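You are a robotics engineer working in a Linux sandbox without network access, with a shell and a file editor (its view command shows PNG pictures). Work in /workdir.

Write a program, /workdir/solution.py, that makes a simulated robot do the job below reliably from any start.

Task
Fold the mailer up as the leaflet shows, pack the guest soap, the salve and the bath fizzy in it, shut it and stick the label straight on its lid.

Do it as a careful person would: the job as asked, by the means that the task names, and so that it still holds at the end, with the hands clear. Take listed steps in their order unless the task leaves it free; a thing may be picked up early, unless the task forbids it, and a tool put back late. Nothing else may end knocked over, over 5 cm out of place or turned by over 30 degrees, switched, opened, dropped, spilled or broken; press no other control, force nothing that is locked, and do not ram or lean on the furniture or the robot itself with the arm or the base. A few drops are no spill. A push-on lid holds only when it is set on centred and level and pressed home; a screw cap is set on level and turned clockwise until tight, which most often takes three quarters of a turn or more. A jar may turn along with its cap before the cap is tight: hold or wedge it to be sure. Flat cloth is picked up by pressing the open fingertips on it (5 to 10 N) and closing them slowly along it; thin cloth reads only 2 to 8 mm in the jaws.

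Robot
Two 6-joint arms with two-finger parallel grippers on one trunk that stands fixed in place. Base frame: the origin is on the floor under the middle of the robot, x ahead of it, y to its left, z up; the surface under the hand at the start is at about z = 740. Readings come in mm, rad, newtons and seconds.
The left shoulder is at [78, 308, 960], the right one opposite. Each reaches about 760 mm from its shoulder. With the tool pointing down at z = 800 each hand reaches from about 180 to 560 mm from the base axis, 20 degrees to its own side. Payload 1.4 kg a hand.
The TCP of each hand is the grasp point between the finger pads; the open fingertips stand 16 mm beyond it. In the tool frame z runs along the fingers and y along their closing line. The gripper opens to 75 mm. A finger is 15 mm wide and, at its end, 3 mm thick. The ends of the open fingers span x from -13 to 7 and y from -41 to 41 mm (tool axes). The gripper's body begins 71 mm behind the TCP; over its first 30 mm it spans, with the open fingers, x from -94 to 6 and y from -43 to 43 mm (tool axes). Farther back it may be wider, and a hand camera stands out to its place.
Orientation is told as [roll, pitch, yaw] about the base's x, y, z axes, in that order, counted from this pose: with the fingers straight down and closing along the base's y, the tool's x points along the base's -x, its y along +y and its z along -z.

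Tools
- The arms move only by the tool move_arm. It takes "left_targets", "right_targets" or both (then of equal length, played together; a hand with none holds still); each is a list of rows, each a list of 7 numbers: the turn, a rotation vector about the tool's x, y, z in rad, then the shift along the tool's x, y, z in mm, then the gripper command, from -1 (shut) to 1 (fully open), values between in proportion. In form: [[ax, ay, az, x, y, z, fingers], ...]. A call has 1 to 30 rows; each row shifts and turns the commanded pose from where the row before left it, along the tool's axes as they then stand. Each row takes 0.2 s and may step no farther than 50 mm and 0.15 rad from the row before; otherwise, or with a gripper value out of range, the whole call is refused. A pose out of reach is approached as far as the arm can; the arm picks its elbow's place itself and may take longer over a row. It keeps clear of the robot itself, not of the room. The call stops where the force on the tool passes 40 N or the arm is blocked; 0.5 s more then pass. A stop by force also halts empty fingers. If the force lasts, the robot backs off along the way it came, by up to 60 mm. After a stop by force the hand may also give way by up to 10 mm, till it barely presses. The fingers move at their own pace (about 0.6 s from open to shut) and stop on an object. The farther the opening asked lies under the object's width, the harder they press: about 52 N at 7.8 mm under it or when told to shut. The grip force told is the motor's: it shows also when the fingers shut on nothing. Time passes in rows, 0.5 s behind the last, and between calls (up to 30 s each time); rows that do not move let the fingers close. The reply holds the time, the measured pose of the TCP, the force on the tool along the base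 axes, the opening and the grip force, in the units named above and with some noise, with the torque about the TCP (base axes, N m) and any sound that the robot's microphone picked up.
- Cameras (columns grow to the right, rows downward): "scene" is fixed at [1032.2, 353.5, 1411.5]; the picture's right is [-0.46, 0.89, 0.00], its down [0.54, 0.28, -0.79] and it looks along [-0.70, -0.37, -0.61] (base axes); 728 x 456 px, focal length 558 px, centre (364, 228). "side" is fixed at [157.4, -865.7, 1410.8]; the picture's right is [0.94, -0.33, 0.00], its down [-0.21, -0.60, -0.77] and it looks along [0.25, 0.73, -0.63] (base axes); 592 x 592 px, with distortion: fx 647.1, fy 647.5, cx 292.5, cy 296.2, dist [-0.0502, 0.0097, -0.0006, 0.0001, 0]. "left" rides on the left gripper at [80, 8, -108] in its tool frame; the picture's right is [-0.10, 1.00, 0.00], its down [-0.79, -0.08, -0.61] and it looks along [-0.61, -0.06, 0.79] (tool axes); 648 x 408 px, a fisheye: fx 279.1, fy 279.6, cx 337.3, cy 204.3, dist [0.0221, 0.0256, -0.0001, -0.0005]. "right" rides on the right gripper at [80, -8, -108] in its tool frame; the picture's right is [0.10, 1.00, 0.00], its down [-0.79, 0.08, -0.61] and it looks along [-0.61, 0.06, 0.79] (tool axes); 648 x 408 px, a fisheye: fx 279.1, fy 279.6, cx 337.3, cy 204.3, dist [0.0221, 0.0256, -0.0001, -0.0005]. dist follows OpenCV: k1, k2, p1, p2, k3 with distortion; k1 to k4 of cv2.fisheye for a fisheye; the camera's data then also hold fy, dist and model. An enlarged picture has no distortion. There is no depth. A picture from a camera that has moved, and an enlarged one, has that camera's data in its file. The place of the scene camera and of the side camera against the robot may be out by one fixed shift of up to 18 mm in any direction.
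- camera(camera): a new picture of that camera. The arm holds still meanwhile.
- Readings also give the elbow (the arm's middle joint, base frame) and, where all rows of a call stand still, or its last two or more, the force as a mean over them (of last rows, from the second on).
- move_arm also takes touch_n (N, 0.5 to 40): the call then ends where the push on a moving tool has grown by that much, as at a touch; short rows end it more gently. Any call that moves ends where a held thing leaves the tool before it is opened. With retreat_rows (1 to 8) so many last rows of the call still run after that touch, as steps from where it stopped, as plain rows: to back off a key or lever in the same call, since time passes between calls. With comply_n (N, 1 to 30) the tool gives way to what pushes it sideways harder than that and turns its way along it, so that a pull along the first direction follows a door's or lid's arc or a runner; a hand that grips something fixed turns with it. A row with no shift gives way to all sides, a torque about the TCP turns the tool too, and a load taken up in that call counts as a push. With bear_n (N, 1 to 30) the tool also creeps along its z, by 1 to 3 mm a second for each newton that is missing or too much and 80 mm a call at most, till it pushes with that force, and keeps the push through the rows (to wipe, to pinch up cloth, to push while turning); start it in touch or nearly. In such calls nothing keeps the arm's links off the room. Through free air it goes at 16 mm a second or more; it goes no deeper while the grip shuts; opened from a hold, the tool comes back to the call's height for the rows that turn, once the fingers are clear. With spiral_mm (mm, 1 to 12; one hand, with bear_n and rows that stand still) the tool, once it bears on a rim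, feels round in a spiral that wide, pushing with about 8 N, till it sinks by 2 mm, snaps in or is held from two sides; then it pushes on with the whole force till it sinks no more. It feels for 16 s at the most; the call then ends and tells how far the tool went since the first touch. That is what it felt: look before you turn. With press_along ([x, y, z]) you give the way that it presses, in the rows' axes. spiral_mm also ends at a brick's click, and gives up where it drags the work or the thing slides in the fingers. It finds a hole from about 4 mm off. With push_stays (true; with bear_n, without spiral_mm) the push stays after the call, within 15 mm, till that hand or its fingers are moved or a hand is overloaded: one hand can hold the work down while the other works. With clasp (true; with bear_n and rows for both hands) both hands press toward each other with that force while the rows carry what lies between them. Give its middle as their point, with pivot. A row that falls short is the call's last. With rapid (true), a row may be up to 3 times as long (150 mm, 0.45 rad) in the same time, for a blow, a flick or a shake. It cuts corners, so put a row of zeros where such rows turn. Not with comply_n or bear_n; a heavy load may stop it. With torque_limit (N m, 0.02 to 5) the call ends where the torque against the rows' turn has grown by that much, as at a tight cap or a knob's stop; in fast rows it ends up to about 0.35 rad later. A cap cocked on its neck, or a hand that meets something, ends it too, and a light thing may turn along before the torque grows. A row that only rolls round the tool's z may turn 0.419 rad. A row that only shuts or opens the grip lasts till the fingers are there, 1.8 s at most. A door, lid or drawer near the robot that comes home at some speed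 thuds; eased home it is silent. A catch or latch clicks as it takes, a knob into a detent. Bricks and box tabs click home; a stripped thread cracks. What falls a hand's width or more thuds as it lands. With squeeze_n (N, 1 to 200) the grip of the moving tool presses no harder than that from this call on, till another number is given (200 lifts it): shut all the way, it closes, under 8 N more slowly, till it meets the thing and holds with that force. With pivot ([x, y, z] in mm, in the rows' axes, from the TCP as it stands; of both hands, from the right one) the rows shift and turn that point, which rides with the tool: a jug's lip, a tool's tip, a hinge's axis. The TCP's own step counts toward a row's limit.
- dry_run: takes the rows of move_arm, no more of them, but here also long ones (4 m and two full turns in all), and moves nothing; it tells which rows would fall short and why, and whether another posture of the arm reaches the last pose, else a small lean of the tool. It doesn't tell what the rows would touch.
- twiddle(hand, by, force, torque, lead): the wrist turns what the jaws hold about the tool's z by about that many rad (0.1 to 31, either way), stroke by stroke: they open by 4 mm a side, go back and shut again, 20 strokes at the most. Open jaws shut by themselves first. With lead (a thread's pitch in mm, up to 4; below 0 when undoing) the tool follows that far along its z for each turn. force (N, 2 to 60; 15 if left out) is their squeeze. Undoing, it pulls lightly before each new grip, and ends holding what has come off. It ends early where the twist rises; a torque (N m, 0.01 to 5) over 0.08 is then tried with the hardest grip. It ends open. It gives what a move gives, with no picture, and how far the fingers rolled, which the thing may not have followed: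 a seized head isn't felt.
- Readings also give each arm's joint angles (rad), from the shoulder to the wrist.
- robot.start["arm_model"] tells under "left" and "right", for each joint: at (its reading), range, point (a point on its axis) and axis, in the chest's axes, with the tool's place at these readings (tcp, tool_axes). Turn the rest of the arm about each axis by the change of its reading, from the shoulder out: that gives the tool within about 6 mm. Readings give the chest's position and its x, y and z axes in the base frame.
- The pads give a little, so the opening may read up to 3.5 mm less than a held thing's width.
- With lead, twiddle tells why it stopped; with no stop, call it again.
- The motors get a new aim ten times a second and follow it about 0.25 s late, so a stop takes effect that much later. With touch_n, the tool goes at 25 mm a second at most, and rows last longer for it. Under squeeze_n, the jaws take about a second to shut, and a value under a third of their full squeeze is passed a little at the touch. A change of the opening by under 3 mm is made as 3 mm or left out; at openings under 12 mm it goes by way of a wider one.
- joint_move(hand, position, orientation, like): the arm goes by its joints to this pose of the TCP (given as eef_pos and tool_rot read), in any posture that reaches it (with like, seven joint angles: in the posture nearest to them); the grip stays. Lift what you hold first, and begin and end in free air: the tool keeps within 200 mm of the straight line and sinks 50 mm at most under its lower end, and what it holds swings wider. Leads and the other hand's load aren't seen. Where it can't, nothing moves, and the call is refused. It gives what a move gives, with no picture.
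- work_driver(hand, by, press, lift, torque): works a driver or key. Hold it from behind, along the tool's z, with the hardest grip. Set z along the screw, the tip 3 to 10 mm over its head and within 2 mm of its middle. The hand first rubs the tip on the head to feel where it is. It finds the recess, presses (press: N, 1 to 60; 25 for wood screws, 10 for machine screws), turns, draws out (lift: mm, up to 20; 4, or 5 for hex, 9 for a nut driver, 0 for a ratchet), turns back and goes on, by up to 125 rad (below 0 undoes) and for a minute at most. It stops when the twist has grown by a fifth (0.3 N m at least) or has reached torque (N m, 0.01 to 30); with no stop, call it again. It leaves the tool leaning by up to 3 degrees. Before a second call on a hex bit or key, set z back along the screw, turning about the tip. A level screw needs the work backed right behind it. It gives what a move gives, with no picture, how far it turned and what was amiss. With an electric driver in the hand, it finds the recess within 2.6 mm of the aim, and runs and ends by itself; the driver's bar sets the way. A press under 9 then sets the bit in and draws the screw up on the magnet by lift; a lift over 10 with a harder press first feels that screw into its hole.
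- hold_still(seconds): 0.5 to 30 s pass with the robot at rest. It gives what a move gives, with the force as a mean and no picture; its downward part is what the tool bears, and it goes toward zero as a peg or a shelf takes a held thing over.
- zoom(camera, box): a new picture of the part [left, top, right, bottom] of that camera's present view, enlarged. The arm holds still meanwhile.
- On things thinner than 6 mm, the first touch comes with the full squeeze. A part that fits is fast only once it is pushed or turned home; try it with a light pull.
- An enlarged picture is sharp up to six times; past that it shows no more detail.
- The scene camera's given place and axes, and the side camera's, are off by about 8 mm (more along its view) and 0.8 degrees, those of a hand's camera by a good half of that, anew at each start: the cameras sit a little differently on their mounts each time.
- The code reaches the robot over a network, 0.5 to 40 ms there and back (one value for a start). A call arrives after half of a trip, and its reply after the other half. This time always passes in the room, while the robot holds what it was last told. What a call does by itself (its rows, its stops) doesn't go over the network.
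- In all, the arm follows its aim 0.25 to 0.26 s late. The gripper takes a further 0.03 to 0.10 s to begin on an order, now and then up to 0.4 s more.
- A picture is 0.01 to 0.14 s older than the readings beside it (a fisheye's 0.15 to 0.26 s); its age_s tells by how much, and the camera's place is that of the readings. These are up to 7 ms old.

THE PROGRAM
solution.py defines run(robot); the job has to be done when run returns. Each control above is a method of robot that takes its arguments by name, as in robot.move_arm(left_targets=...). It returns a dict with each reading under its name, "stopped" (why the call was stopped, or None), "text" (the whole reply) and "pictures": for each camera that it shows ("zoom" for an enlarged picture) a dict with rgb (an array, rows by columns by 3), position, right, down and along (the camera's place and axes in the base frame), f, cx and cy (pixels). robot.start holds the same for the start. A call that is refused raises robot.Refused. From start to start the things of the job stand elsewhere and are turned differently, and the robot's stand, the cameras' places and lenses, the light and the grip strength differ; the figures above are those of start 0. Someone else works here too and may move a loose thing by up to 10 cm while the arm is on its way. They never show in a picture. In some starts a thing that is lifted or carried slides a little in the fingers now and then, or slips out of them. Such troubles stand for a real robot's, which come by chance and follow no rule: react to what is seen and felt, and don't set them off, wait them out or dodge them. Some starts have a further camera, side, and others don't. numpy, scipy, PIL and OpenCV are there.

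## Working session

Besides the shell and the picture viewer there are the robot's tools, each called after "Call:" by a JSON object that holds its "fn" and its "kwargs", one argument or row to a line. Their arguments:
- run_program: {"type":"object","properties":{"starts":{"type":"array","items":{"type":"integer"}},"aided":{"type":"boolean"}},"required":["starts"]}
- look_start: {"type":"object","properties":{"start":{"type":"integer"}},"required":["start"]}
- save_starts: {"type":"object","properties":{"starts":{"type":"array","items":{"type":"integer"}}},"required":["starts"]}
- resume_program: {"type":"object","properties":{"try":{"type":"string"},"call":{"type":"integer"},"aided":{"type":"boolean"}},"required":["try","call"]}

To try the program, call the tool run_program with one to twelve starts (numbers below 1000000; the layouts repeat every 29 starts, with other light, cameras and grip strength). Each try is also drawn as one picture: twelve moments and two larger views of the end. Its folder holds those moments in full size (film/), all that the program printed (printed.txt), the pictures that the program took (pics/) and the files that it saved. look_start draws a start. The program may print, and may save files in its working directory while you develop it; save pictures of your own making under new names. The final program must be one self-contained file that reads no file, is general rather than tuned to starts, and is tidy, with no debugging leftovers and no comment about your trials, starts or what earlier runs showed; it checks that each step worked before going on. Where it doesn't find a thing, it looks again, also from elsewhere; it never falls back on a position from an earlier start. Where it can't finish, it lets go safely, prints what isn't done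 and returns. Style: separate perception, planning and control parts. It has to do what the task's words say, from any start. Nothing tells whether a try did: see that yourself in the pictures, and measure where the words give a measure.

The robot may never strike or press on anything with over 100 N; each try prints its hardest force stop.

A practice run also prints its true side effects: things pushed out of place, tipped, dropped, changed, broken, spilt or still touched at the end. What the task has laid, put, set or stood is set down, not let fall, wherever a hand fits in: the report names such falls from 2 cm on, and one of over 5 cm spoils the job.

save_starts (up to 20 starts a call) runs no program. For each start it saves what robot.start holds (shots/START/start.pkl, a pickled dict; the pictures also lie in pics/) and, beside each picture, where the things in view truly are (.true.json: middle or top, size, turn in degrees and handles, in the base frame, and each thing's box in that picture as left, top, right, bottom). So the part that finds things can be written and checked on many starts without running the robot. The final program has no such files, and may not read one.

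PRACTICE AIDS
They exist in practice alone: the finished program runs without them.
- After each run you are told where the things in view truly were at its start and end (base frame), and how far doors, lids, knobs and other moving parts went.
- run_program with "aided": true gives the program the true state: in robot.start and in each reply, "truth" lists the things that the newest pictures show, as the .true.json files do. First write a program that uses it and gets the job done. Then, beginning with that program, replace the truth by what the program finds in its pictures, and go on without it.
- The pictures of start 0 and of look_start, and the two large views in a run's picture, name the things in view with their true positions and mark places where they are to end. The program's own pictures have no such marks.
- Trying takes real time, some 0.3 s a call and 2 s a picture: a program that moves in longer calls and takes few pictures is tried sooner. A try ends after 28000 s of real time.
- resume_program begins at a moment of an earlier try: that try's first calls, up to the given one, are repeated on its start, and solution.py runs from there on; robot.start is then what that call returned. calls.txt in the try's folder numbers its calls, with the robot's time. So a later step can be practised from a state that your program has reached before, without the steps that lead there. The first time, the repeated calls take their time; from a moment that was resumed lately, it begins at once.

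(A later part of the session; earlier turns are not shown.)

```bash
cd /workdir && cat > tmp/h2.py <<'E'
import sys; sys.path.insert(0,'/workdir')
from des import *
room=Room(on_table(450,-900,-90),on_table(450,900,0),on_table(680,0,-90),100)
for b in ((380,0,-90),(380,-165,-90),(380,165,-90)):
  B=on_table(*b); print(b)
  for sl in (10,22,34,46):
    row=[]
    for wall in (40,50,70,90,110,125,143):
        best=max((room.margin('right',B@Heave(sl,None,(0,0)).hold(wall,f).pose),f) for f in range(0,46,5))
        p=B@Heave(sl,None,(0,0)).hold(wall,best[1]).pose; q=joint_angles('right',p); m=np.minimum(q-JOINT_LOW,JOINT_HIGH-q)
        ok=[f for f in range(0,46,5) if room.margin('right',B@Heave(sl,None,(0,0)).hold(wall,f).pose)>9]
        row.append(f"{wall}:{best[0]:.0f}{'J%d'%(m.argmin()+1) if abs(2*np.degrees(m.min())-best[0])<.01 else 'rm'}[{ok[0] if ok else ''}-{ok[-1] if ok else ''}]".ljust(17))
    print(sl,*row)
E
python3 tmp/h2.py
```

```text
(380, 0, -90)
10 40:79J5[15-45]    50:83J5[15-45]    70:67rm[15-45]    90:32rm[10-40]    110:14J5[10-10]   125:8J5[-]        143:-11J4[-]     
22 40:81J5[15-45]    50:85J5[10-45]    70:96J5[0-45]     90:62J3[0-45]     110:42J3[0-25]    125:33J5[0-10]    143:-11J4[-]     
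34 40:43J4[35-45]    50:87J4[20-45]    70:102J5[0-45]    90:80J3[0-45]     110:61J5[0-45]    125:38J3[0-15]    143:-8J4[-]      
46 40:-14J3[-]       50:32J4[35-45]    70:110J5[0-45]    90:103J3[0-45]    110:82J3[0-45]    125:40J3[0-35]    143:6J3[-]       
(380, -165, -90)
10 40:61J5[25-45]    50:56J5[20-45]    70:45J5[15-45]    90:30J5[35-45]    110:-64J4[-]      125:-41J4[-]      143:-15J4[-]     
22 40:60J4[35-45]    50:70J5[25-45]    70:61J5[15-45]    90:48J5[15-45]    110:16J4[35-40]   125:-12J5[-]      143:-11rm[-]     
34 40:8J4[-]         50:54J4[30-45]    70:78J5[15-45]    90:68J3[5-45]     110:35J5[10-45]   125:18J5[15-30]   143:-6J5[-]      
46 40:-32J4[-]       50:12J4[45-45]    70:88J4[15-45]    90:87J3[0-45]     110:60J5[0-45]    125:37J6[5-25]    143:8J3[-]       
(380, 165, -90)
10 40:99rm[5-45]     50:91rm[5-45]     70:67rm[0-45]     90:32rm[0-45]     110:32rm[0-10]    125:20J4[0-0]     143:-21J4[-]     
22 40:70J3[15-45]    50:106J5[0-45]    70:99rm[0-45]     90:64rm[0-45]     110:61rm[0-40]    125:53rm[0-10]    143:-0J4[-]      
34 40:-14J3[-]       50:54J3[25-45]    70:128J5[0-45]    90:97rm[0-45]     110:93rm[0-45]    125:74J3[0-30]    143:25J4[0-0]    
46 40:-14J3[-]       50:-14J3[-]       70:99J3[5-45]     90:130rm[0-45]    110:117J5[0-45]   125:86J3[0-45]    143:44rm[0-10]   
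```

```bash
cd /workdir && python3 - <<'E'
s=open('src/45_folds.py').read()
old=s[s.index("    def approach(self):"):s.index("    def pull(self):")]
s=s.replace(old,'')
old=s[s.index("def plan_heave"):s.index("def catch_front_wall")]
new='''def plan_heave(room, hand, box, wall, farthest, goal):
    """The heave that takes the back wall farthest on from this angle and lets go with the box at `goal`."""
    def usable(stroke, frame=box):
        return all(room.margin(hand, frame @ step.pose) > 14 for step in for_hand(hand, stroke))

    for end in np.arange(farthest, wall + 20, -4):
        for slant, last in itertools.product(range(-10, 55, 4), range(40, -1, -8)):
            heave = Heave(slant, None, (end, last))
            if usable([heave.hold(end, last)]):
                for first in range(20, 51, 5) if wall else range(50, 66, 5):
                    heave.start = (wall, first)
                    if usable(heave.pull()) and usable(heave.leave() if wall else heave.tilt(), goal):
                        return heave
    raise Failure("the lid's flap is out of reach")


def press_back_wall(start):
    """Shut fingertips take over the leaning back wall, press it far down, and let it rise again."""
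    def push(angle, newtons=0.0, lean=4):
        touch = pushing_panel("back", (45, 118), {"back": angle}, 0, (28, lean))
        return touch.but(force=newtons * (DOWN + 0.3 * FORWARD))

    away = push(66, 0, 14)
    return ([push(start - 25).but((20, 20, 50)), push(start - 15), push(start, 7)],
            [push(angle, 11) for angle in np.linspace(start, OVERFOLD + 2, 4)],
            [push(125, 5), push(110, 2, 8), push(90, 0, 14), away, away.but((30, 8, 30))])


'''
s=s.replace(old,new)
s=s.replace("return [self.hold(*self.sprung, 30).but(back=back) for back in (0, 40)]","return [self.hold(*self.end, 50).but(back=back) for back in (0, 42)]")
old=s[s.index("def bend_front_wall"):s.index("def fold_front_wall")]
new='''def anchor_front_wall(*pushes):
    """The half-raised wall is held down on the table against these pushes (N) from behind."""
    return [holding_front(62, 42, 0, 66, 14).but(force=4 * DOWN - newtons * FORWARD) for newtons in pushes]


'''
s=s.replace(old,new)
open('src/45_folds.py','w').write(s)
s=open('src/60_job.py').read()
old=s[s.index("        bend, leave = bend_front_wall()"):s.index("    def fold_front_wall")]
new='''        self.go("right", [first.hold(*first.sprung, 30)])
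        self.go("left", anchor_front_wall(0))
        self.observe("back")
        second = plan_heave(self.room, "right", self.box, self.angles["back"] + 8, 126, self.box)
        self.go("right", [second.hold(*second.start, 30)] + second.pull()[:2])
        self.go_both({"right": second.pull()[2:], "left": anchor_front_wall(0, 1, 2, 3, 3, 3, 3, 3)})
        self.mark(f"heave {second.slant} {second.start} {second.end}", "back")
        self.leave_front_wall("left")
        self.observe("back")
        meet, press, leave = press_back_wall(self.angles["back"])
        self.do("left", meet)
        self.mark("meet", "back")
        self.go("right", second.leave(), 80)
        self.mark("left", "back")
        self.go("left", press)
        self.rig.wait(SETTING_TIME)
        self.mark("pressed", "back")
        self.go("left", leave, 80)
        self.mark("let go", "back")

'''
s=s.replace(old,new).replace('self.box, 0, goal)','self.box, 0, 94, goal)')
s=s.replace("*folds, against=(0, 0), way=list):","*folds, against=(0, 0)):").replace('''        self.do(hand, way(pin), 80)
        yield
        self.go(hand, [step for step in way(pin)[::-1] if not step.force.any()], 120)''','''        self.do(hand, pin, 80)
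        yield
        self.go(hand, pin[1::-1], 120)''')
s=s.replace('''        self.go(hand, [holding_front(75)] + [holding_front(75, opening=36).but(back=back) for back in (0, 45)], 80)''','''        held = self.last[hand].but(force=np.zeros(3))
        self.go(hand, [held] + [held.but((0, -4, 0), back, opening=44) for back in (0, 40)], 80)''')
open('src/60_job.py','w').write(s)
E
python3 build.py; cat > tmp/d6.py <<'E'
import sys; sys.path.insert(0,'/workdir')
from des import *
for b,f,l in (((335,-22,-90),(538,-426,-72),740),((310,-165,-90),(400,-510,-90),640))[:int(sys.argv[1])]:
    job=scene(b,f,l); watch(job); G=on_table(385,b[1],-90)
    job.fold_walls(G); job.take_front_wall('right',G); job.fold_ears('left'); job.fold_side('left'); job.roll_side('left')
E
time python3 tmp/d6.py 2 | sed 's/np.float64//g' | cut -c1-220
```

```text
pin left (30, 172) 0 [16, 0] 20
lift t16 [335.1, -22.1, -90.0] rf=13 | 
pin left (10, -20) 15 [0, 0] 22
heave 6 (0, 50) (np.int64(86), 24) t34 [334.7, -17.2, -86.1] back=73 lid=13 rf=33 | 
tilt t50 [383.5, -16.5, -87.4] back=32 rf=41 | 
catch t54 [398.0, -13.2, -88.3] front=46 back=41 lid=9 rf=28 | 
heave 22 ((47.42902401612998), 20) ((126.0), 8) t61 [408.0, -10.0, -86.7] front=67 back=105 lid=13 rf=52 | 
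route short left 1
meet t72 [525.7, 11.1, -85.9] front=34 back=58 lid=63 lf=-3 rf=16 | 
left t74 [525.7, 11.1, -85.9] front=34 back=58 lid=63 lf=-3 rf=16 | 
pressed t80 [525.7, 11.1, -85.9] front=34 back=58 lid=63 lf=-3 rf=16 | 
let go t83 [525.6, 11.2, -85.9] front=34 back=57 lid=61 lf=-3 rf=16 | 
   ! {'Lbody/tuck': (1.0)} go_both<go<carry_box<take_front_wall self.carry_box(hand, goal) [[32, 26, 120, 23, 64, -54]]
   ! {'Lbody/tuck': (0.9)} travel<do<fold_ears self.do(hand, push) [[7, 51, 77, 49, 51, -11]]
ear t104 [396.5, -18.1, -89.8] front=92 back=26 lid=54 lf=-3 rf=16 | Lfin1/left flap 1.2
ear t119 [397.0, -23.0, -90.6] front=92 back=26 lid=54 lfe=140 lf=-3 rf=16 | LIMnear Lbody~Rfin2+ 26
rolled up t126 [391.7, -24.1, -88.7] front=92 back=26 lid=54 lfe=117 lf=-3 rf=16 | 
pinch t129 [391.6, -14.5, -88.6] front=92 back=26 lid=54 lfe=82 lf=-3 rf=16 | 
raised t138 [391.5, -14.7, -88.6] front=92 back=26 lid=54 lfe=82 lf=-3 rf=16 | 
left t140 [391.5, -14.7, -88.6] front=92 back=26 lid=54 lfe=82 lf=-3 rf=16 | 
rolled t146 [392.3, -18.0, -89.0] front=92 back=26 lid=54 lfe=88 lf=-3 rf=16 | Lfin1/left front ear 17.8
done t148 [392.3, -18.0, -89.0] front=92 back=26 lid=54 lfe=88 lf=-3 rf=16 | 
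pin left (30, 172) 30 [16, -16] 19
lift t17 [310.0, -164.3, -90.0] rf=13 | 
pin left (10, -20) 0 [8, 0] 21
heave 10 (0, 55) (np.int64(82), 40) t34 [309.7, -161.4, -87.6] back=69 lid=14 rf=45 | 
tilt t50 [383.9, -162.7, -87.2] back=29 rf=50 | 
catch t54 [399.3, -157.8, -88.2] front=45 back=41 lid=7 rf=28 | 
heave 34 ((45.17199109893552), 50) ((118.0), 40) t62 [412.3, -156.0, -86.3] front=67 back=100 lid=11 rf=54 | 
   ! {'Rbody/right front ear': (11.7), 'Rbody/right inner': (14.6)} travel<do<fold_walls self.do("left", meet) [[36, 67, 31, 67, 66, -46]]
meet t71 [522.1, -143.3, -87.0] front=49 back=53 lid=59 rfe=21 rf=14 | Rfin3/right front ear 6
left t73 [526.3, -143.9, -87.5] front=40 back=53 lid=59 rfe=21 rf=14 | 
pressed t80 [503.9, -137.5, -85.5] front=37 back=53 lid=59 rfe=21 rf=14 | 
   ! {'LIMIT left 3': 0, 'Lj5/tuck': (1.6)} go_both<go<fold_walls self.go("left", leave, 80) [[35, 78, 14, 81, 59, -49]]
let go t82 [512.9, -112.2, -83.7] front=36 back=43 lid=65 tuck=5 lo=3 rfe=21 ro=-4 rf=14 | 
   ! {'Lj5/tuck': (0.3)} travel<do<take_front_wall self.do(hand, [around.but((0, -4, 0), back=45), ar [[9, 16, 133, 7, 63, -87]]
   ! {'Lj5/tuck': (2.1)} go_both<go<do<take_front_wall self.do(hand, [around.but((0, -4, 0), back=45), ar [[11, 47, 84, 52, 62, -85]]
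   ! {'Lbody/tuck': (0.8)} go_both<go<carry_box<take_front_wall self.carry_box(hand, goal) [[7, 20, 128, 33, 62, -82]]
   ! {'Lbody/tuck': (0.6)} travel<do<fold_ears self.do(hand, push) [[24, 54, 72, 38, 54, 11]]
ear t105 [388.2, -161.8, -89.8] front=93 back=25 lid=53 rfe=21 rf=14 | Rfin1/front 10.9
ear t120 [396.0, -176.3, -90.6] front=92 back=25 lid=52 lfe=118 rfe=21 rf=14 | Rfin1/front 11.3
rolled up t127 [390.5, -167.3, -89.3] front=92 back=25 lid=53 lfe=93 rfe=21 rt=5 rf=14 | Rfin1/front 15.5
pinch t130 [387.5, -164.1, -89.3] front=92 back=25 lid=53 lfe=68 lt=31 li=24 rfe=21 rf=14 | Rfin1/front 17.2
raised t139 [388.3, -169.5, -89.3] front=92 back=25 lid=53 lfe=90 lo=86 lt=19 li=-3 rfe=21 rf=14 | Rfin1/front 10.4
left t141 [390.0, -167.5, -90.3] front=92 back=25 lid=52 lfe=90 lo=47 lt=20 li=4 rfe=21 rf=14 | Rfin1/front 12.1
rolled t147 [392.0, -167.1, -89.6] front=91 back=25 lid=53 lfe=90 lo=90 lt=90 li=90 rfe=21 rf=14 | Rfin1/front 11.7
done t149 [392.2, -166.2, -89.9] front=91 back=25 lid=53 lfe=90 lo=90 lt=89 li=89 rfe=21 rf=14 | Rfin1/front 12.6
real	0m36.188s
user	0m34.335s
sys	0m0.231s
```

```bash
cd /workdir && cat > exp/e27.py <<'E'
Job.observe=true_observe; PEEK.update(('done',))
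def run(robot):
    job=begin(robot); rig=job.rig
    job.take_front_wall('right',on_table(370,-35,-90)); job.mark('held')
    push,leave=fold_ear('front',90); job.do('left',push); rig.wait(4); job.mark('ear'); job.go('left',leave,80)
    job.fold_side('left'); job.observe(); checkpoint(job,'raised')
    for ang in (76,82,90):
        job.go('right',[holding_front(ang)]); job.observe(); status(job,f'front {ang}')
        st=roll_wing(); job.do('left',st[:7])
        for i,w in enumerate(st[7:]):
            stop=job.go('left',[w]); status(job,str(i),['left'])
            if stop: break
        close(job,f's{ang}','left',(-90,0,40),45)
        h=job.here('left').but(opening=45); job.go('left',[h]*2); job.go('left',[h]); job.go('left',[h.but((0,-30,90))]); job.mark('done')
        if job.angles['left outer']>80: break
    checkpoint(job,'rolled')
    job.leave_front_wall('right'); job.mark('done')
E
python3 build.py exp/e27.py runs/040_start3/ck_letgo.pkl
```

```text
resume at call 130
```

Call:
{"fn": "resume_program", "kwargs": {
  "try": "040_start3",
  "call": 130,
  "aided": true
}}

```text
start 3: the program ran to its end; ended at 305 s after 59 calls; force stops 0; side effects: none; picture: runs/042_start3/film.png
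truly, at the start (base frame, mm): mailer middle [417.0, -44.0, 741.0], turned -102.0 degrees; guest soap middle [525.0, 282.0, 757.0], turned 115.0 degrees; mailer inside top [420.0, -45.0, 743.0], turned -102.0 degrees; salve middle [602.0, 278.0, 756.0], turned 107.0 degrees; bath fizzy middle [620.0, 357.0, 756.0], turned -68.0 degrees; label middle [502.0, -438.0, 815.0], turned -72.0 degrees; body wash bottle middle [249.0, 667.0, 1155.0], turned 3.0 degrees; body wash bottle middle [368.0, 668.0, 1155.0], turned -3.0 degrees; body lotion bottle middle [249.0, 666.0, 842.0], turned 0.0 degrees; body wash bottle middle [309.0, 713.0, 1155.0], turned -1.0 degrees; body lotion bottle middle [132.0, 661.0, 842.0], turned 1.0 degrees; body lotion bottle middle [367.0, 664.0, 842.0], turned 1.0 degrees; body lotion bottle middle [310.0, 706.0, 842.0], turned 7.0 degrees; body wash bottle middle [426.0, 713.0, 1155.0], turned 7.0 degrees; body wash bottle middle [485.0, 672.0, 1155.0], turned 0.0 degrees; body lotion bottle middle [74.0, 706.0, 842.0], turned 5.0 degrees
truly, at the end (base frame, mm): mailer middle [401.0, -15.0, 741.0], turned -84.0 degrees; guest soap middle [525.0, 282.0, 757.0], turned 115.0 degrees; mailer inside top [405.0, -15.0, 743.0], turned -84.0 degrees; salve middle [602.0, 278.0, 756.0], turned 107.0 degrees; bath fizzy middle [620.0, 357.0, 756.0], turned -68.0 degrees; label middle [502.0, -438.0, 815.0], turned -72.0 degrees; mailer right front ear middle [341.0, -142.0, 764.0], turned to 0.2 degrees (shut 90.0, open 0.0); mailer left front ear middle [339.0, 74.0, 779.0], turned to 90.1 degrees (shut 90.0, open 0.0); mailer front wall middle [328.0, -23.0, 765.0], turned to 53.7 degrees (shut 90.0, open 0.0); mailer right outer wall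 middle [414.0, -142.0, 742.0], turned to 0.6 degrees (shut 90.0, open 0.0); mailer left inner wall middle [384.0, 159.0, 772.0], turned to 2.2 degrees (shut 90.0, open 0.0); mailer left outer wall middle [388.0, 112.0, 742.0], turned to 0.4 degrees (shut 90.0, open 0.0); mailer right wall top middle [417.0, -174.0, 742.0], turned to 1.2 degrees (shut 90.0, open 0.0); mailer left wall top middle [385.0, 142.0, 745.0], turned to 56.7 degrees (shut 90.0, open 0.0); mailer right inner wall middle [421.0, -206.0, 744.0], turned to 1.3 degrees (shut 90.0, open 0.0); mailer right back ear middle [479.0, -128.0, 767.0], turned to 0.0 degrees (shut 90.0, open 0.0)
truly, parts that move: mailer left lid wing turns from 90 (shut) to 0 (open) degrees: 0.9 at the start, 0.9 to 0.9 on the way, 0.9 at the end; mailer right front ear turns from 90 (shut) to 0 (open) degrees: 0.2 at the start, 0.2 to 0.2 on the way, 0.2 at the end; mailer front wall turns from 90 (shut) to 0 (open) degrees: 48.9 at the start, 48.9 to 92.7 on the way, 53.7 at the end; mailer left back ear turns from 90 (shut) to 0 (open) degrees: -0 at the start, -0 to -0 on the way, 0 at the end; mailer right outer wall turns from 90 (shut) to 0 (open) degrees: 0.6 at the start, 0.4 to 2.5 on the way, 0.6 at the end; mailer right wall top turns from 90 (shut) to 0 (open) degrees: 0 at the start, 0 to 2.7 on the way, 1.2 at the end; mailer left wall top turns from 90 (shut) to 0 (open) degrees: -0.1 at the start, -0.1 to 101.9 on the way, 56.7 at the end; mailer lid turns from 90 (shut) to 0 (open) degrees: 0.7 at the start, 0.5 to 0.7 on the way, 0.5 at the end
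```

```bash
cd /workdir && ./last.sh 3 520
```

```text
runs/042_start3 10:58
observe [383. -25. 741. -86.   0.] {'front': 48.9}
held t211 #134 L[-153.9   95.4  128.6] F[ 1. -5.  1.] g30.0 R[ 45.4 -43.9  38.6] F[-2.  5. -1.] g2.5 | lf=1 front=92 back=70 | box [381. -26. 742. -89.   0.]
ear t225 #137 L[-70.8 -29.3  27.3] F[-3.  0.  1.] g0.0 R[ 49.8 -47.3  38.4] F[2. 4. 4.] g2.5 | lfe=163 front=93 back=70 | box [379. -32. 741. -90.   0.]
observe [379. -32. 741. -90.   0.] {}
rolled up t232 #141 L[-214.4    0.2   68.4] F[-0. -4.  2.] g40.0 R[ 56.8 -55.7  45.2] F[-2.  3.  3.] g2.5 | front=92 ro=2 rt=3 back=70 | box [377. -33. 753. -90.   5.]
pinch t237 #143 L[-186.4    0.4   42.2] F[-1.  6.  1.] g2.2 R[ 46.4 -58.   40.2] F[ 4. -3.  3.] g2.5 | li=12 lt=42 front=92 lo=2 ro=1 lfe=94 rt=1 | box [376. -26. 743. -90.   1.]
raised t246 #145 L[-136.4   -0.6  105.5] F[-22.   6.  -8.] g2.5 R[ 47.1 -56.1  46.2] F[10. -7. 24.] g7.0 | li=1 lt=102 lo=2 lfe=94 front=93 ro=2 lf=1 rt=3 | box [388. -22. 777. -89.  17.]
left t249 #146 L[-152.3   -7.5  117.8] F[ 1. -1. -2.] g20.2 R[ 46.9 -48.7  41.6] F[0. 0. 7.] g2.5 | front=90 li=3 ro=2 lfe=94 lt=58 lo=1 rt=2 lf=1 | box [385. -20. 751. -87.   4.]
observe [385. -20. 751. -87.   4.] {}
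CHECKPOINT raised call 147
observe [384. -19. 742. -87.   0.] {}
front 76 L[-139.7   -5.1  117.8] F[ 1.  0. -3.] g20.2 R[ 52.4 -64.9  36.6] F[-1.  1.  3.] g2.5 | front=76 li=3 ro=1 lfe=94 lf=1 rt=1 lt=58 lo=1 | box [384. -19. 742. -87.   0.]
0 L[-82.7 -16.7  40.7] F[-3. -4.  1.] g39.5 | lfe=94 front=76 lt=57 li=2 ro=1 rt=1 back=69 | box [384. -19. 742. -87.   0.]
1 L[-85.4 -16.2  33.2] F[-4. -3.  1.] g30.5 | lfe=94 front=76 lt=57 li=2 ro=1 rt=1 back=69 | box [384. -19. 742. -87.   0.]
2 L[-87.9 -17.1  25.8] F[-4. -3.  2.] g19.6 | lfe=94 front=76 lt=57 li=2 ro=1 rt=1 back=69 | box [384. -19. 742. -87.   0.]
3 L[-92.7 -17.5  20.3] F[-4. -3.  1.] g10.6 | lfe=94 front=76 lt=57 li=2 ro=1 rt=1 back=69 | box [384. -19. 742. -87.   0.]
4 L[-93.8 -17.4  19.7] F[2. 1. 1.] g2.2 | lfe=90 front=75 lt=57 li=2 ro=1 rt=1 back=69 | box [384. -19. 742. -87.   0.]
done t266 #159 L[-95.  -48.  106.6] F[ 0.  1. -3.] g45.4 R[ 52.2 -64.5  36.7] F[ 0. -0.  2.] g2.5 | front=75 lfe=90 ro=1 rt=1 li=2 lt=57 back=69 | box [385. -19. 742. -87.   0.]
observe [387. -17. 742. -87.   0.] {}
front 82 L[-93.1 -51.1 106.6] F[-1.  1. -2.] g45.4 R[ 52.9 -62.   37.1] F[ 2. -5.  3.] g2.5 | front=81 lfe=90 ro=1 rt=1 li=2 lt=57 back=69 | box [387. -17. 742. -87.   0.]
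0 L[-82.7 -16.4  40.8] F[-3. -3.  0.] g39.5 | lfe=90 front=81 lt=57 li=2 ro=1 rt=1 back=69 | box [387. -17. 742. -87.   0.]
1 L[-84.7 -16.5  33. ] F[-4. -3.  2.] g30.8 | lfe=90 front=81 lt=57 li=2 ro=1 rt=1 back=69 | box [387. -17. 742. -87.   0.]
2 L[-88.5 -17.3  26.1] F[-4. -3.  1.] g19.6 | lfe=90 front=81 lt=57 li=2 ro=1 rt=1 back=69 | box [387. -17. 742. -87.   0.]
3 L[-92.6 -17.   20.5] F[-4. -3.  1.] g10.6 | lfe=91 front=81 lt=57 li=2 ro=1 rt=1 back=69 | box [387. -17. 742. -87.   0.]
4 L[-93.9 -16.5  20.2] F[3. 2. 0.] g2.2 | lfe=90 front=81 lt=57 li=2 ro=1 rt=1 back=69 | box [387. -17. 742. -87.   0.]
done t284 #172 L[-95.  -47.8 107.2] F[-0.  1. -2.] g45.1 R[ 52.5 -62.1  37.3] F[-1.  1.  0.] g2.5 | front=81 lfe=90 ro=1 rt=1 li=2 lt=57 back=69 | box [387. -17. 742. -87.   0.]
observe [389. -16. 742. -87.   0.] {}
front 90 L[-94.2 -49.9 107.1] F[-0. -0. -3.] g45.1 R[ 52.8 -57.2  37.5] F[ 3. -5.  3.] g2.5 | front=89 lfe=90 ro=1 rt=1 li=2 back=69 lt=57 | box [389. -16. 742. -87.   0.]
0 L[-82.7 -15.8  40.4] F[-2. -3.  2.] g39.5 | lfe=90 front=89 lt=57 li=2 ro=1 rt=1 back=69 | box [389. -16. 742. -87.   0.]
1 L[-85.  -16.3  32.8] F[-4. -4.  1.] g30.8 | lfe=90 front=89 lt=57 li=2 ro=1 rt=1 back=69 | box [389. -16. 742. -87.   0.]
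2 L[-88.8 -17.2  25.9] F[-4. -4. -0.] g19.9 | lfe=90 front=89 lt=57 li=2 ro=1 rt=1 back=69 | box [389. -16. 742. -87.   0.]
3 L[-92.4 -16.7  19.8] F[-4. -3.  1.] g10.9 | lfe=90 front=89 lt=57 li=2 ro=1 rt=1 back=69 | box [389. -16. 742. -87.   0.]
4 L[-94.6 -16.9  19. ] F[ 4.  3. -1.] g2.2 | lfe=90 front=89 lt=57 li=2 ro=1 rt=1 back=69 | box [389. -16. 741. -87.   0.]
done t302 #185 L[-94.8 -47.9 106.8] F[-1. -0. -2.] g45.1 R[ 52.5 -57.   37.5] F[ 2. -4.  4.] g2.5 | front=89 lfe=90 ro=1 rt=1 li=2 back=69 lt=57 | box [389. -16. 742. -87.   0.]
CHECKPOINT rolled call 187
done t305 #188 L[-94.8 -47.9 106.8] F[-0.  2. -2.] g45.1 R[ 68.8 -60.2  71.5] F[-1.  1. -2.] g43.7 | lfe=90 front=54 ro=1 li=2 rt=1 lt=57 ri=1 | box [401. -15. 741. -84.   0.]
```

```bash
cd /workdir && python3 - <<'E'
s=open('exp/e27.py').read()
s=s.replace("job.mark('held')\n","""job.mark('held'); job.observe()
    st=[Waypoint(apply(panel_frames({'back':a})['back'],(60,140,3)),0,(25,-35)) for a in (100,80,60,40,20,3)]
    job.do('left',st); rig.wait(4); job.go('left',st[::-1],100); job.observe()
""").replace("job.fold_side('left'); job.observe(); checkpoint(job,'raised')","job.fold_side('left'); job.observe(); checkpoint(job,'raised')\n    if job.angles['left outer']<30: return")
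open('exp/e27.py','w').write(s)
E
python3 build.py exp/e27.py runs/040_start3/ck_letgo.pkl
```

```text
resume at call 130
```

Call:
{"fn": "resume_program", "kwargs": {
  "try": "040_start3",
  "call": 130,
  "aided": true
}}

```text
start 3: the program ran to its end; ended at 314 s after 57 calls; force stops 1, the hardest at 48 N; side effects: none; picture: runs/043_start3/film.png
truly, at the start (base frame, mm): mailer middle [417.0, -44.0, 741.0], turned -102.0 degrees; guest soap middle [525.0, 282.0, 757.0], turned 115.0 degrees; mailer inside top [420.0, -45.0, 743.0], turned -102.0 degrees; salve middle [602.0, 278.0, 756.0], turned 107.0 degrees; bath fizzy middle [620.0, 357.0, 756.0], turned -68.0 degrees; label middle [502.0, -438.0, 815.0], turned -72.0 degrees; body wash bottle middle [249.0, 667.0, 1155.0], turned 3.0 degrees; body wash bottle middle [368.0, 668.0, 1155.0], turned -3.0 degrees; body lotion bottle middle [249.0, 666.0, 842.0], turned 0.0 degrees; body wash bottle middle [309.0, 713.0, 1155.0], turned -1.0 degrees; body lotion bottle middle [132.0, 661.0, 842.0], turned 1.0 degrees; body lotion bottle middle [367.0, 664.0, 842.0], turned 1.0 degrees; body lotion bottle middle [310.0, 706.0, 842.0], turned 7.0 degrees; body wash bottle middle [426.0, 713.0, 1155.0], turned 7.0 degrees; body wash bottle middle [485.0, 672.0, 1155.0], turned 0.0 degrees; body lotion bottle middle [74.0, 706.0, 842.0], turned 5.0 degrees
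truly, at the end (base frame, mm): mailer middle [413.0, -18.0, 756.0], turned -88.0 degrees; guest soap middle [525.0, 282.0, 757.0], turned 115.0 degrees; mailer inside top [417.0, -18.0, 756.0], turned -88.0 degrees; salve middle [602.0, 278.0, 756.0], turned 107.0 degrees; bath fizzy middle [620.0, 357.0, 756.0], turned -68.0 degrees; label middle [502.0, -438.0, 815.0], turned -72.0 degrees; mailer right front ear middle [352.0, -140.0, 796.0], turned to 0.2 degrees (shut 90.0, open 0.0); mailer left front ear middle [368.0, 78.0, 804.0], turned to 83.2 degrees (shut 90.0, open 0.0); mailer front wall middle [348.0, -20.0, 796.0], turned to 53.8 degrees (shut 90.0, open 0.0); mailer left inner wall middle [427.0, 88.0, 821.0], turned to 63.2 degrees (shut 90.0, open 0.0); mailer left wall top middle [422.0, 113.0, 805.0], turned to 33.4 degrees (shut 90.0, open 0.0); mailer right outer wall middle [417.0, -146.0, 756.0], turned to 0.5 degrees (shut 90.0, open 0.0); mailer left outer wall middle [416.0, 97.0, 779.0], turned to 55.6 degrees (shut 90.0, open 0.0); mailer right wall top middle [418.0, -178.0, 756.0], turned to 1.2 degrees (shut 90.0, open 0.0); mailer right inner wall middle [419.0, -210.0, 757.0], turned to 0.0 degrees (shut 90.0, open 0.0); mailer right back ear middle [499.0, -136.0, 742.0], turned to 1.3 degrees (shut 90.0, open 0.0)
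truly, parts that move: mailer left lid wing turns from 90 (shut) to 0 (open) degrees: 0.9 at the start, 0.9 to 0.9 on the way, 0.9 at the end; mailer right front ear turns from 90 (shut) to 0 (open) degrees: 0.2 at the start, 0.1 to 0.2 on the way, 0.2 at the end; mailer front wall turns from 90 (shut) to 0 (open) degrees: 48.9 at the start, 48.9 to 92.7 on the way, 53.8 at the end; mailer left back ear turns from 90 (shut) to 0 (open) degrees: -0 at the start, -0 to 0.1 on the way, 0.1 at the end; mailer right outer wall turns from 90 (shut) to 0 (open) degrees: 0.6 at the start, 0.4 to 2.7 on the way, 0.5 at the end; mailer right wall top turns from 90 (shut) to 0 (open) degrees: 0 at the start, 0 to 2.8 on the way, 1.2 at the end; mailer left wall top turns from 90 (shut) to 0 (open) degrees: -0.1 at the start, -0.1 to 64.4 on the way, 33.4 at the end; mailer lid turns from 90 (shut) to 0 (open) degrees: 0.7 at the start, -0.7 to 0.7 on the way, -0.7 at the end
```

```bash
cd /workdir && ./last.sh 3 520
```

```text
runs/043_start3 11:03
observe [383. -25. 741. -86.   0.] {'front': 48.9}
held t211 #134 L[-153.9   95.4  128.6] F[ 1. -5.  1.] g30.0 R[ 45.4 -43.9  38.6] F[-2.  5. -1.] g2.5 | lf=1 front=92 back=70 | box [381. -26. 742. -89.   0.]
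observe [381. -26. 742. -89.   0.] {}
observe [380. -26. 742. -89.   0.] {}
ear t239 #141 L[-70.5 -28.3  27.8] F[-4. -3.  2.] g0.0 R[ 54.5 -57.6  38.5] F[0. 3. 1.] g2.5 | lfe=145 front=92 back=12 | box [379. -30. 741. -90.   0.]
observe [379. -30. 742. -90.   0.] {}
rolled up t246 #145 L[-213.     0.3   68.7] F[ 0. -0.  2.] g40.0 R[ 57.6 -55.9  45.6] F[-3.  2.  3.] g2.5 | front=92 ro=3 rt=3 lfe=83 | box [377. -31. 753. -89.   5.]
pinch t250 #147 L[-180.8    0.2   45.7] F[-1.  3. -1.] g2.2 R[ 46.3 -56.8  41.1] F[ 1. -2.  3.] g2.5 | li=20 lt=17 front=91 lo=16 ro=1 lfe=84 rt=1 | box [377. -24. 743. -89.   1.]
raised t260 #149 L[-92.7  -1.9 100.5] F[-7. -0. -4.] g2.2 R[ 49.1 -55.7  39.9] F[ 2. -2.  4.] g3.1 | li=5 lt=6 front=92 lo=90 lfe=90 ro=1 rt=1 | box [380. -25. 747. -89.   4.]
left t263 #150 L[-153.2   -7.3  118.1] F[ 0. -0. -2.] g20.2 R[ 47.9 -57.4  40.5] F[-0.  0.  4.] g2.5 | li=7 front=92 lt=5 ro=1 lo=50 lfe=88 rt=1 rbe=1 | box [375. -24. 743. -89.   1.]
observe [375. -24. 743. -89.   1.] {}
CHECKPOINT raised call 151
observe [378. -18. 742. -89.   0.] {}
front 76 L[-141.3   -3.9  118.1] F[ 1. -0. -3.] g20.2 R[ 51.7 -66.6  38.3] F[1. 0. 1.] g2.5 | li=7 front=75 lt=5 ro=1 lfe=83 lo=49 rt=1 | box [378. -18. 742. -89.   0.]
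0 L[-72.8 -11.2  49.9] F[-7. -2. 15.] g40.6 | lt=53 li=41 lfe=134 lo=99 front=75 ro=1 rt=1 back=13 | box [378. -21. 742. -90.   0.]
1 L[-72.1  -9.1  46.7] F[-8. -4. 29.] g31.6 | lt=26 li=78 lfe=127 lo=99 front=73 ro=1 rt=1 back=13 | box [382. -24. 741. -90.   0.]
   [157] stopped in row 2 (left hand): the force on the tool passed its limit at 48 N (the readings are from after the stop); the commanded pose is now the measured one
2 L[-70.7  -6.3  54.3] F[-8. -4. 26.] g24.9 | lt=15 li=92 lfe=123 lo=99 front=72 ro=1 rt=1 back=13 | box [384. -25. 742. -89.   0.]
done t280 #161 L[-70.4 -38.2 135.1] F[-1.  1. -2.] g45.1 R[ 58.9 -62.2  36.8] F[1. 0. 1.] g2.5 | front=73 li=45 ro=1 lfe=83 lt=32 rt=1 lo=56 rbe=1 | box [384. -25. 741. -89.   0.]
observe [387. -19. 742. -89.   0.] {}
front 82 L[-71.5 -47.3 135.1] F[-1.  1. -3.] g45.1 R[ 52.3 -64.1  37.8] F[ 4. -5.  2.] g2.5 | front=79 li=45 ro=1 lfe=83 lt=32 rt=1 lo=56 rbe=1 | box [387. -19. 742. -89.   0.]
   [166] stopped in row 1 (left hand): the held thing left the tool; the commanded pose is now the measured one
0 L[-81.1 -17.5  37.5] F[-1. -0.  1.] g40.9 | lfe=89 li=82 lt=47 lo=86 front=80 ro=1 rt=1 back=13 | box [386. -19. 742. -89.   0.]
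done t293 #170 L[-80.1 -48.3 125.3] F[-0.  1. -4.] g45.1 R[ 52.1 -64.1  37.9] F[ 0. -1. -0.] g2.5 | front=80 li=48 ro=1 lfe=83 lt=32 rt=1 lo=56 rbe=1 | box [386. -19. 742. -89.   0.]
observe [397. -19. 742. -89.   1.] {}
front 90 L[-80.3 -58.4 125.3] F[-1.  0. -2.] g45.1 R[ 53.6 -58.3  39.2] F[ 3. -5.  3.] g2.5 | front=86 li=48 ro=1 lfe=84 lt=32 rt=1 lo=55 rbe=1 | box [397. -19. 742. -89.   1.]
0 L[-82.2 -16.6  42.9] F[-3. -2.  3.] g39.8 | lfe=89 lt=49 li=77 lo=85 front=86 ro=1 rt=1 | box [397. -20. 742. -89.   1.]
1 L[-84.  -16.5  35.2] F[-3. -3.  3.] g30.8 | lfe=89 li=89 lt=56 lo=86 front=87 ro=1 rt=1 | box [397. -21. 742. -89.   0.]
2 L[-86.9 -16.5  27.7] F[-3. -2.  2.] g19.9 | lfe=89 li=103 lo=89 lt=61 front=87 ro=1 rt=1 back=14 | box [397. -21. 742. -89.   0.]
3 L[-90.4 -16.7  21.6] F[-4. -1.  4.] g13.4 | lfe=90 li=114 lo=90 lt=61 front=86 ro=1 rt=1 back=14 | box [396. -20. 742. -89.   1.]
4 L[-94.  -15.4  21.5] F[4. 1. 3.] g8.1 | lfe=90 li=118 lo=90 lt=62 front=87 ro=1 rt=1 back=14 | box [396. -21. 742. -89.   0.]
done t311 #183 L[-94.4 -48.3 108.1] F[ 3.  5. -1.] g45.1 R[ 53.3 -59.1  39.8] F[ 2. -2.  0.] g2.5 | front=86 li=63 lfe=85 lt=33 ro=1 lo=56 rt=1 rbe=1 | box [396. -19. 742. -89.   1.]
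CHECKPOINT rolled call 185
done t314 #186 L[-94.6 -48.1 108.2] F[ 1.  2. -1.] g45.1 R[ 71.8 -55.7  73.3] F[-1. -1. -3.] g43.7 | lfe=83 front=54 li=63 lt=33 lo=56 rt=1 rbe=1 | box [413. -18. 756. -88.  14.]
```

View /workdir/tmp/m.png

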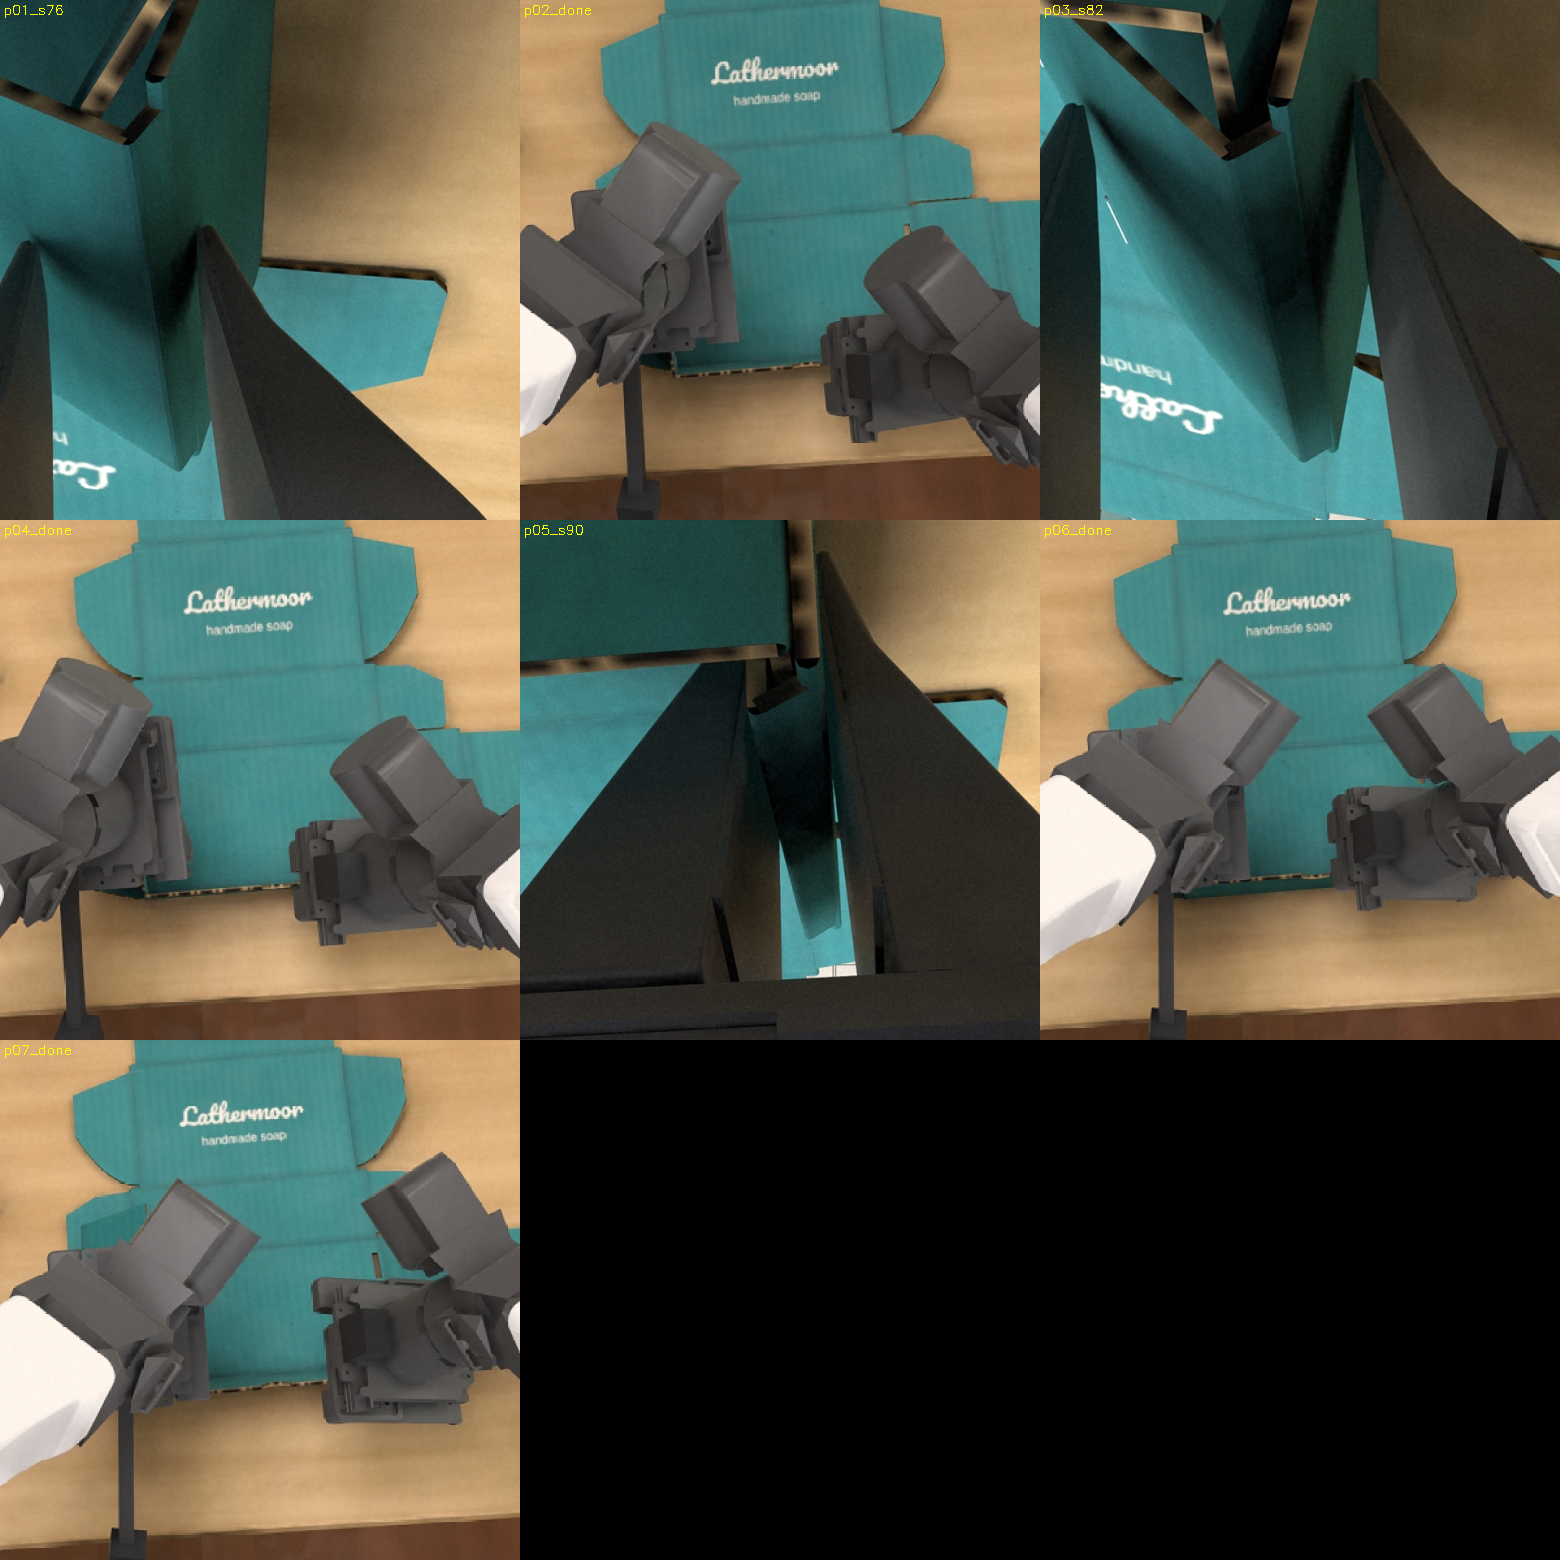

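```bash
cd /workdir && cat > exp/e28.py <<'E'
Job.observe=true_observe
def run(robot):
    job=begin(robot); rig=job.rig
    def lead(outer, bend, lean, opening, reach=34):
        return Waypoint(apply(inner_wall(outer, bend), (162 + reach, -18, 0)), -90, (lean, -21), opening, finger=-RIGHTWARD)
    st=roll_wing(); job.do('left',st[:7]); status(job,'a',['left'])
    for i,w in enumerate([lead(89,120,20,40),lead(90,140,10,31,36),lead(90,160,0,21,40),lead(90,168,-3,16,42),lead(90,174,-4,12.5,43)]):
        stop=job.go('left',[w],20); status(job,str(i),['left'])
        if i>=3: close(job,f's{i}','side',(-90,28,8),22)
    checkpoint(job,'near')
    w=lead(90,180,0,0,42).but((4,0,0))
    job.go('left',[w]*6,squeeze_n=7); status(job,'sq7',['left']); close(job,'sq','side',(-90,28,8),22)
    for dz in (5,10,15):
        job.go('left',[w.but((0,0,-dz))],15); status(job,f'dz{dz}',['left'])
    close(job,'dz','side',(-90,28,8),22)
    h=job.here('left').but((0,0,8),opening=45); job.go('left',[h]*4,squeeze_n=200); status(job,'open',['left']); job.go('left',[h.but((0,-30,90))]); job.mark('done'); close(job,'done','side',(-90,0,30),60);close(job,'done','right',(-90,0,30),60)
E
python3 build.py exp/e28.py runs/043_start3/ck_raised.pkl
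```

```text
resume at call 151
```

Call:
{"fn": "resume_program", "kwargs": {
  "try": "043_start3",
  "call": 151,
  "aided": true
}}

```text
start 3: the program ran to its end; ended at 285 s after 21 calls; force stops 0; side effects: wj mailer front is still touched; picture: runs/044_start3/film.png
truly, at the start (base frame, mm): mailer middle [417.0, -44.0, 741.0], turned -102.0 degrees; guest soap middle [525.0, 282.0, 757.0], turned 115.0 degrees; mailer inside top [420.0, -45.0, 743.0], turned -102.0 degrees; salve middle [602.0, 278.0, 756.0], turned 107.0 degrees; bath fizzy middle [620.0, 357.0, 756.0], turned -68.0 degrees; label middle [502.0, -438.0, 815.0], turned -72.0 degrees; body wash bottle middle [249.0, 667.0, 1155.0], turned 3.0 degrees; body wash bottle middle [368.0, 668.0, 1155.0], turned -3.0 degrees; body lotion bottle middle [249.0, 666.0, 842.0], turned 0.0 degrees; body wash bottle middle [309.0, 713.0, 1155.0], turned -1.0 degrees; body lotion bottle middle [132.0, 661.0, 842.0], turned 1.0 degrees; body lotion bottle middle [367.0, 664.0, 842.0], turned 1.0 degrees; body lotion bottle middle [310.0, 706.0, 842.0], turned 7.0 degrees; body wash bottle middle [426.0, 713.0, 1155.0], turned 7.0 degrees; body wash bottle middle [485.0, 672.0, 1155.0], turned 0.0 degrees; body lotion bottle middle [74.0, 706.0, 842.0], turned 5.0 degrees
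truly, at the end (base frame, mm): mailer middle [377.0, -27.0, 742.0], turned -89.0 degrees; guest soap middle [525.0, 282.0, 757.0], turned 115.0 degrees; mailer inside top [381.0, -27.0, 744.0], turned -89.0 degrees; salve middle [602.0, 278.0, 756.0], turned 107.0 degrees; bath fizzy middle [620.0, 357.0, 756.0], turned -68.0 degrees; label middle [502.0, -438.0, 815.0], turned -72.0 degrees; mailer right front ear middle [323.0, -147.0, 770.0], turned to 0.2 degrees (shut 90.0, open 0.0); mailer front wall middle [322.0, -27.0, 772.0], turned to 91.7 degrees (shut 90.0, open 0.0); mailer left inner wall middle [376.0, 82.0, 807.0], turned to 65.0 degrees (shut 90.0, open 0.0); mailer left front ear middle [345.0, 69.0, 770.0], turned to 88.0 degrees (shut 90.0, open 0.0); mailer left wall top middle [376.0, 108.0, 791.0], turned to 38.5 degrees (shut 90.0, open 0.0); mailer right outer wall middle [379.0, -154.0, 743.0], turned to 0.7 degrees (shut 90.0, open 0.0); mailer left outer wall middle [376.0, 90.0, 765.0], turned to 51.4 degrees (shut 90.0, open 0.0); mailer right wall top middle [379.0, -187.0, 743.0], turned to 1.2 degrees (shut 90.0, open 0.0); mailer right inner wall middle [380.0, -218.0, 744.0], turned to 0.0 degrees (shut 90.0, open 0.0); mailer right back ear middle [462.0, -145.0, 748.0], turned to 1.3 degrees (shut 90.0, open 0.0)
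truly, parts that move: mailer left lid wing turns from 90 (shut) to 0 (open) degrees: 0.9 at the start, 0.9 to 0.9 on the way, 0.9 at the end; mailer right front ear turns from 90 (shut) to 0 (open) degrees: 0.2 at the start, 0.1 to 0.2 on the way, 0.2 at the end; mailer front wall turns from 90 (shut) to 0 (open) degrees: 48.9 at the start, 48.9 to 92.7 on the way, 91.7 at the end; mailer left back ear turns from 90 (shut) to 0 (open) degrees: -0 at the start, -0 to 0.1 on the way, 0.1 at the end; mailer right outer wall turns from 90 (shut) to 0 (open) degrees: 0.6 at the start, 0.4 to 2.7 on the way, 0.7 at the end; mailer right wall top turns from 90 (shut) to 0 (open) degrees: 0 at the start, 0 to 2.8 on the way, 1.2 at the end; mailer left wall top turns from 90 (shut) to 0 (open) degrees: -0.1 at the start, -0.1 to 70.7 on the way, 38.5 at the end; mailer lid turns from 90 (shut) to 0 (open) degrees: 0.7 at the start, -0.7 to 0.7 on the way, -0.7 at the end
```

```bash
cd /workdir && ./last.sh 3 480
```

```text
runs/044_start3 11:08
a L[-84.5 -13.4  51.8] F[-6. -3.  8.] g48.2 | lt=66 lfe=90 li=30 lo=90 front=92 ro=1 rt=1 | box [378. -29. 742. -89.   0.]
0 L[-76.3 -11.7  45.5] F[-4. -3.  5.] g40.3 | lt=66 lfe=90 li=47 lo=90 front=92 ro=1 rt=1 | box [379. -29. 742. -89.   0.]
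1 L[-79.3 -11.6  36.6] F[-2. -3.  3.] g30.5 | lfe=90 lt=68 li=73 lo=90 front=92 ro=1 rt=1 | box [379. -29. 742. -89.   0.]
2 L[-84.5 -12.6  25.8] F[-1. -1.  2.] g19.3 | lfe=90 li=96 lo=90 lt=70 front=91 ro=1 rt=1 | box [379. -29. 742. -89.   0.]
3 L[-87.6 -13.4  21.5] F[-3.  0.  2.] g14.3 | lfe=90 li=104 lo=90 lt=71 front=92 ro=1 rt=1 | box [378. -29. 742. -89.   0.]
4 L[-89.1 -13.3  19.1] F[-3. -1.  3.] g11.5 | lfe=90 li=109 lo=90 lt=69 front=92 ro=1 rt=1 | box [378. -29. 742. -89.   0.]
CHECKPOINT near call 161
sq7 L[-91.5 -13.2  17.3] F[5. 1. 1.] g8.7 | lfe=90 lo=90 li=112 lt=68 front=92 ro=1 rt=1 | box [378. -28. 742. -89.   0.]
dz5 L[-91.9 -13.5  16.4] F[ 2. -2.  9.] g8.7 | lfe=90 lo=90 li=112 lt=68 front=92 ro=1 rt=1 | box [378. -28. 742. -89.   0.]
dz10 L[-91.9 -13.9  14.6] F[-4. -6. 22.] g8.7 | lfe=90 lo=90 li=112 lt=68 front=92 ro=1 rt=1 | box [379. -28. 742. -89.   0.]
dz15 L[-93.  -15.   11.6] F[-1. -5. 29.] g8.7 | lfe=90 lo=90 li=112 lt=68 front=92 ro=1 rt=1 | box [379. -28. 742. -89.   0.]
open L[-93.5 -15.3   9. ] F[ 2.  0. -2.] g44.8 | lfe=90 lo=89 li=103 lt=61 front=92 ro=1 rt=1 | box [378. -27. 742. -90.   1.]
done t285 #170 L[-94.8 -47.   97.8] F[-1.  1. -3.] g44.5 R[ 55.1 -53.4  39.6] F[ 1. -1.  3.] g2.5 | front=92 li=65 lfe=88 lt=38 ro=1 lo=51 rt=1 rbe=1 | box [377. -27. 742. -89.   1.]
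```

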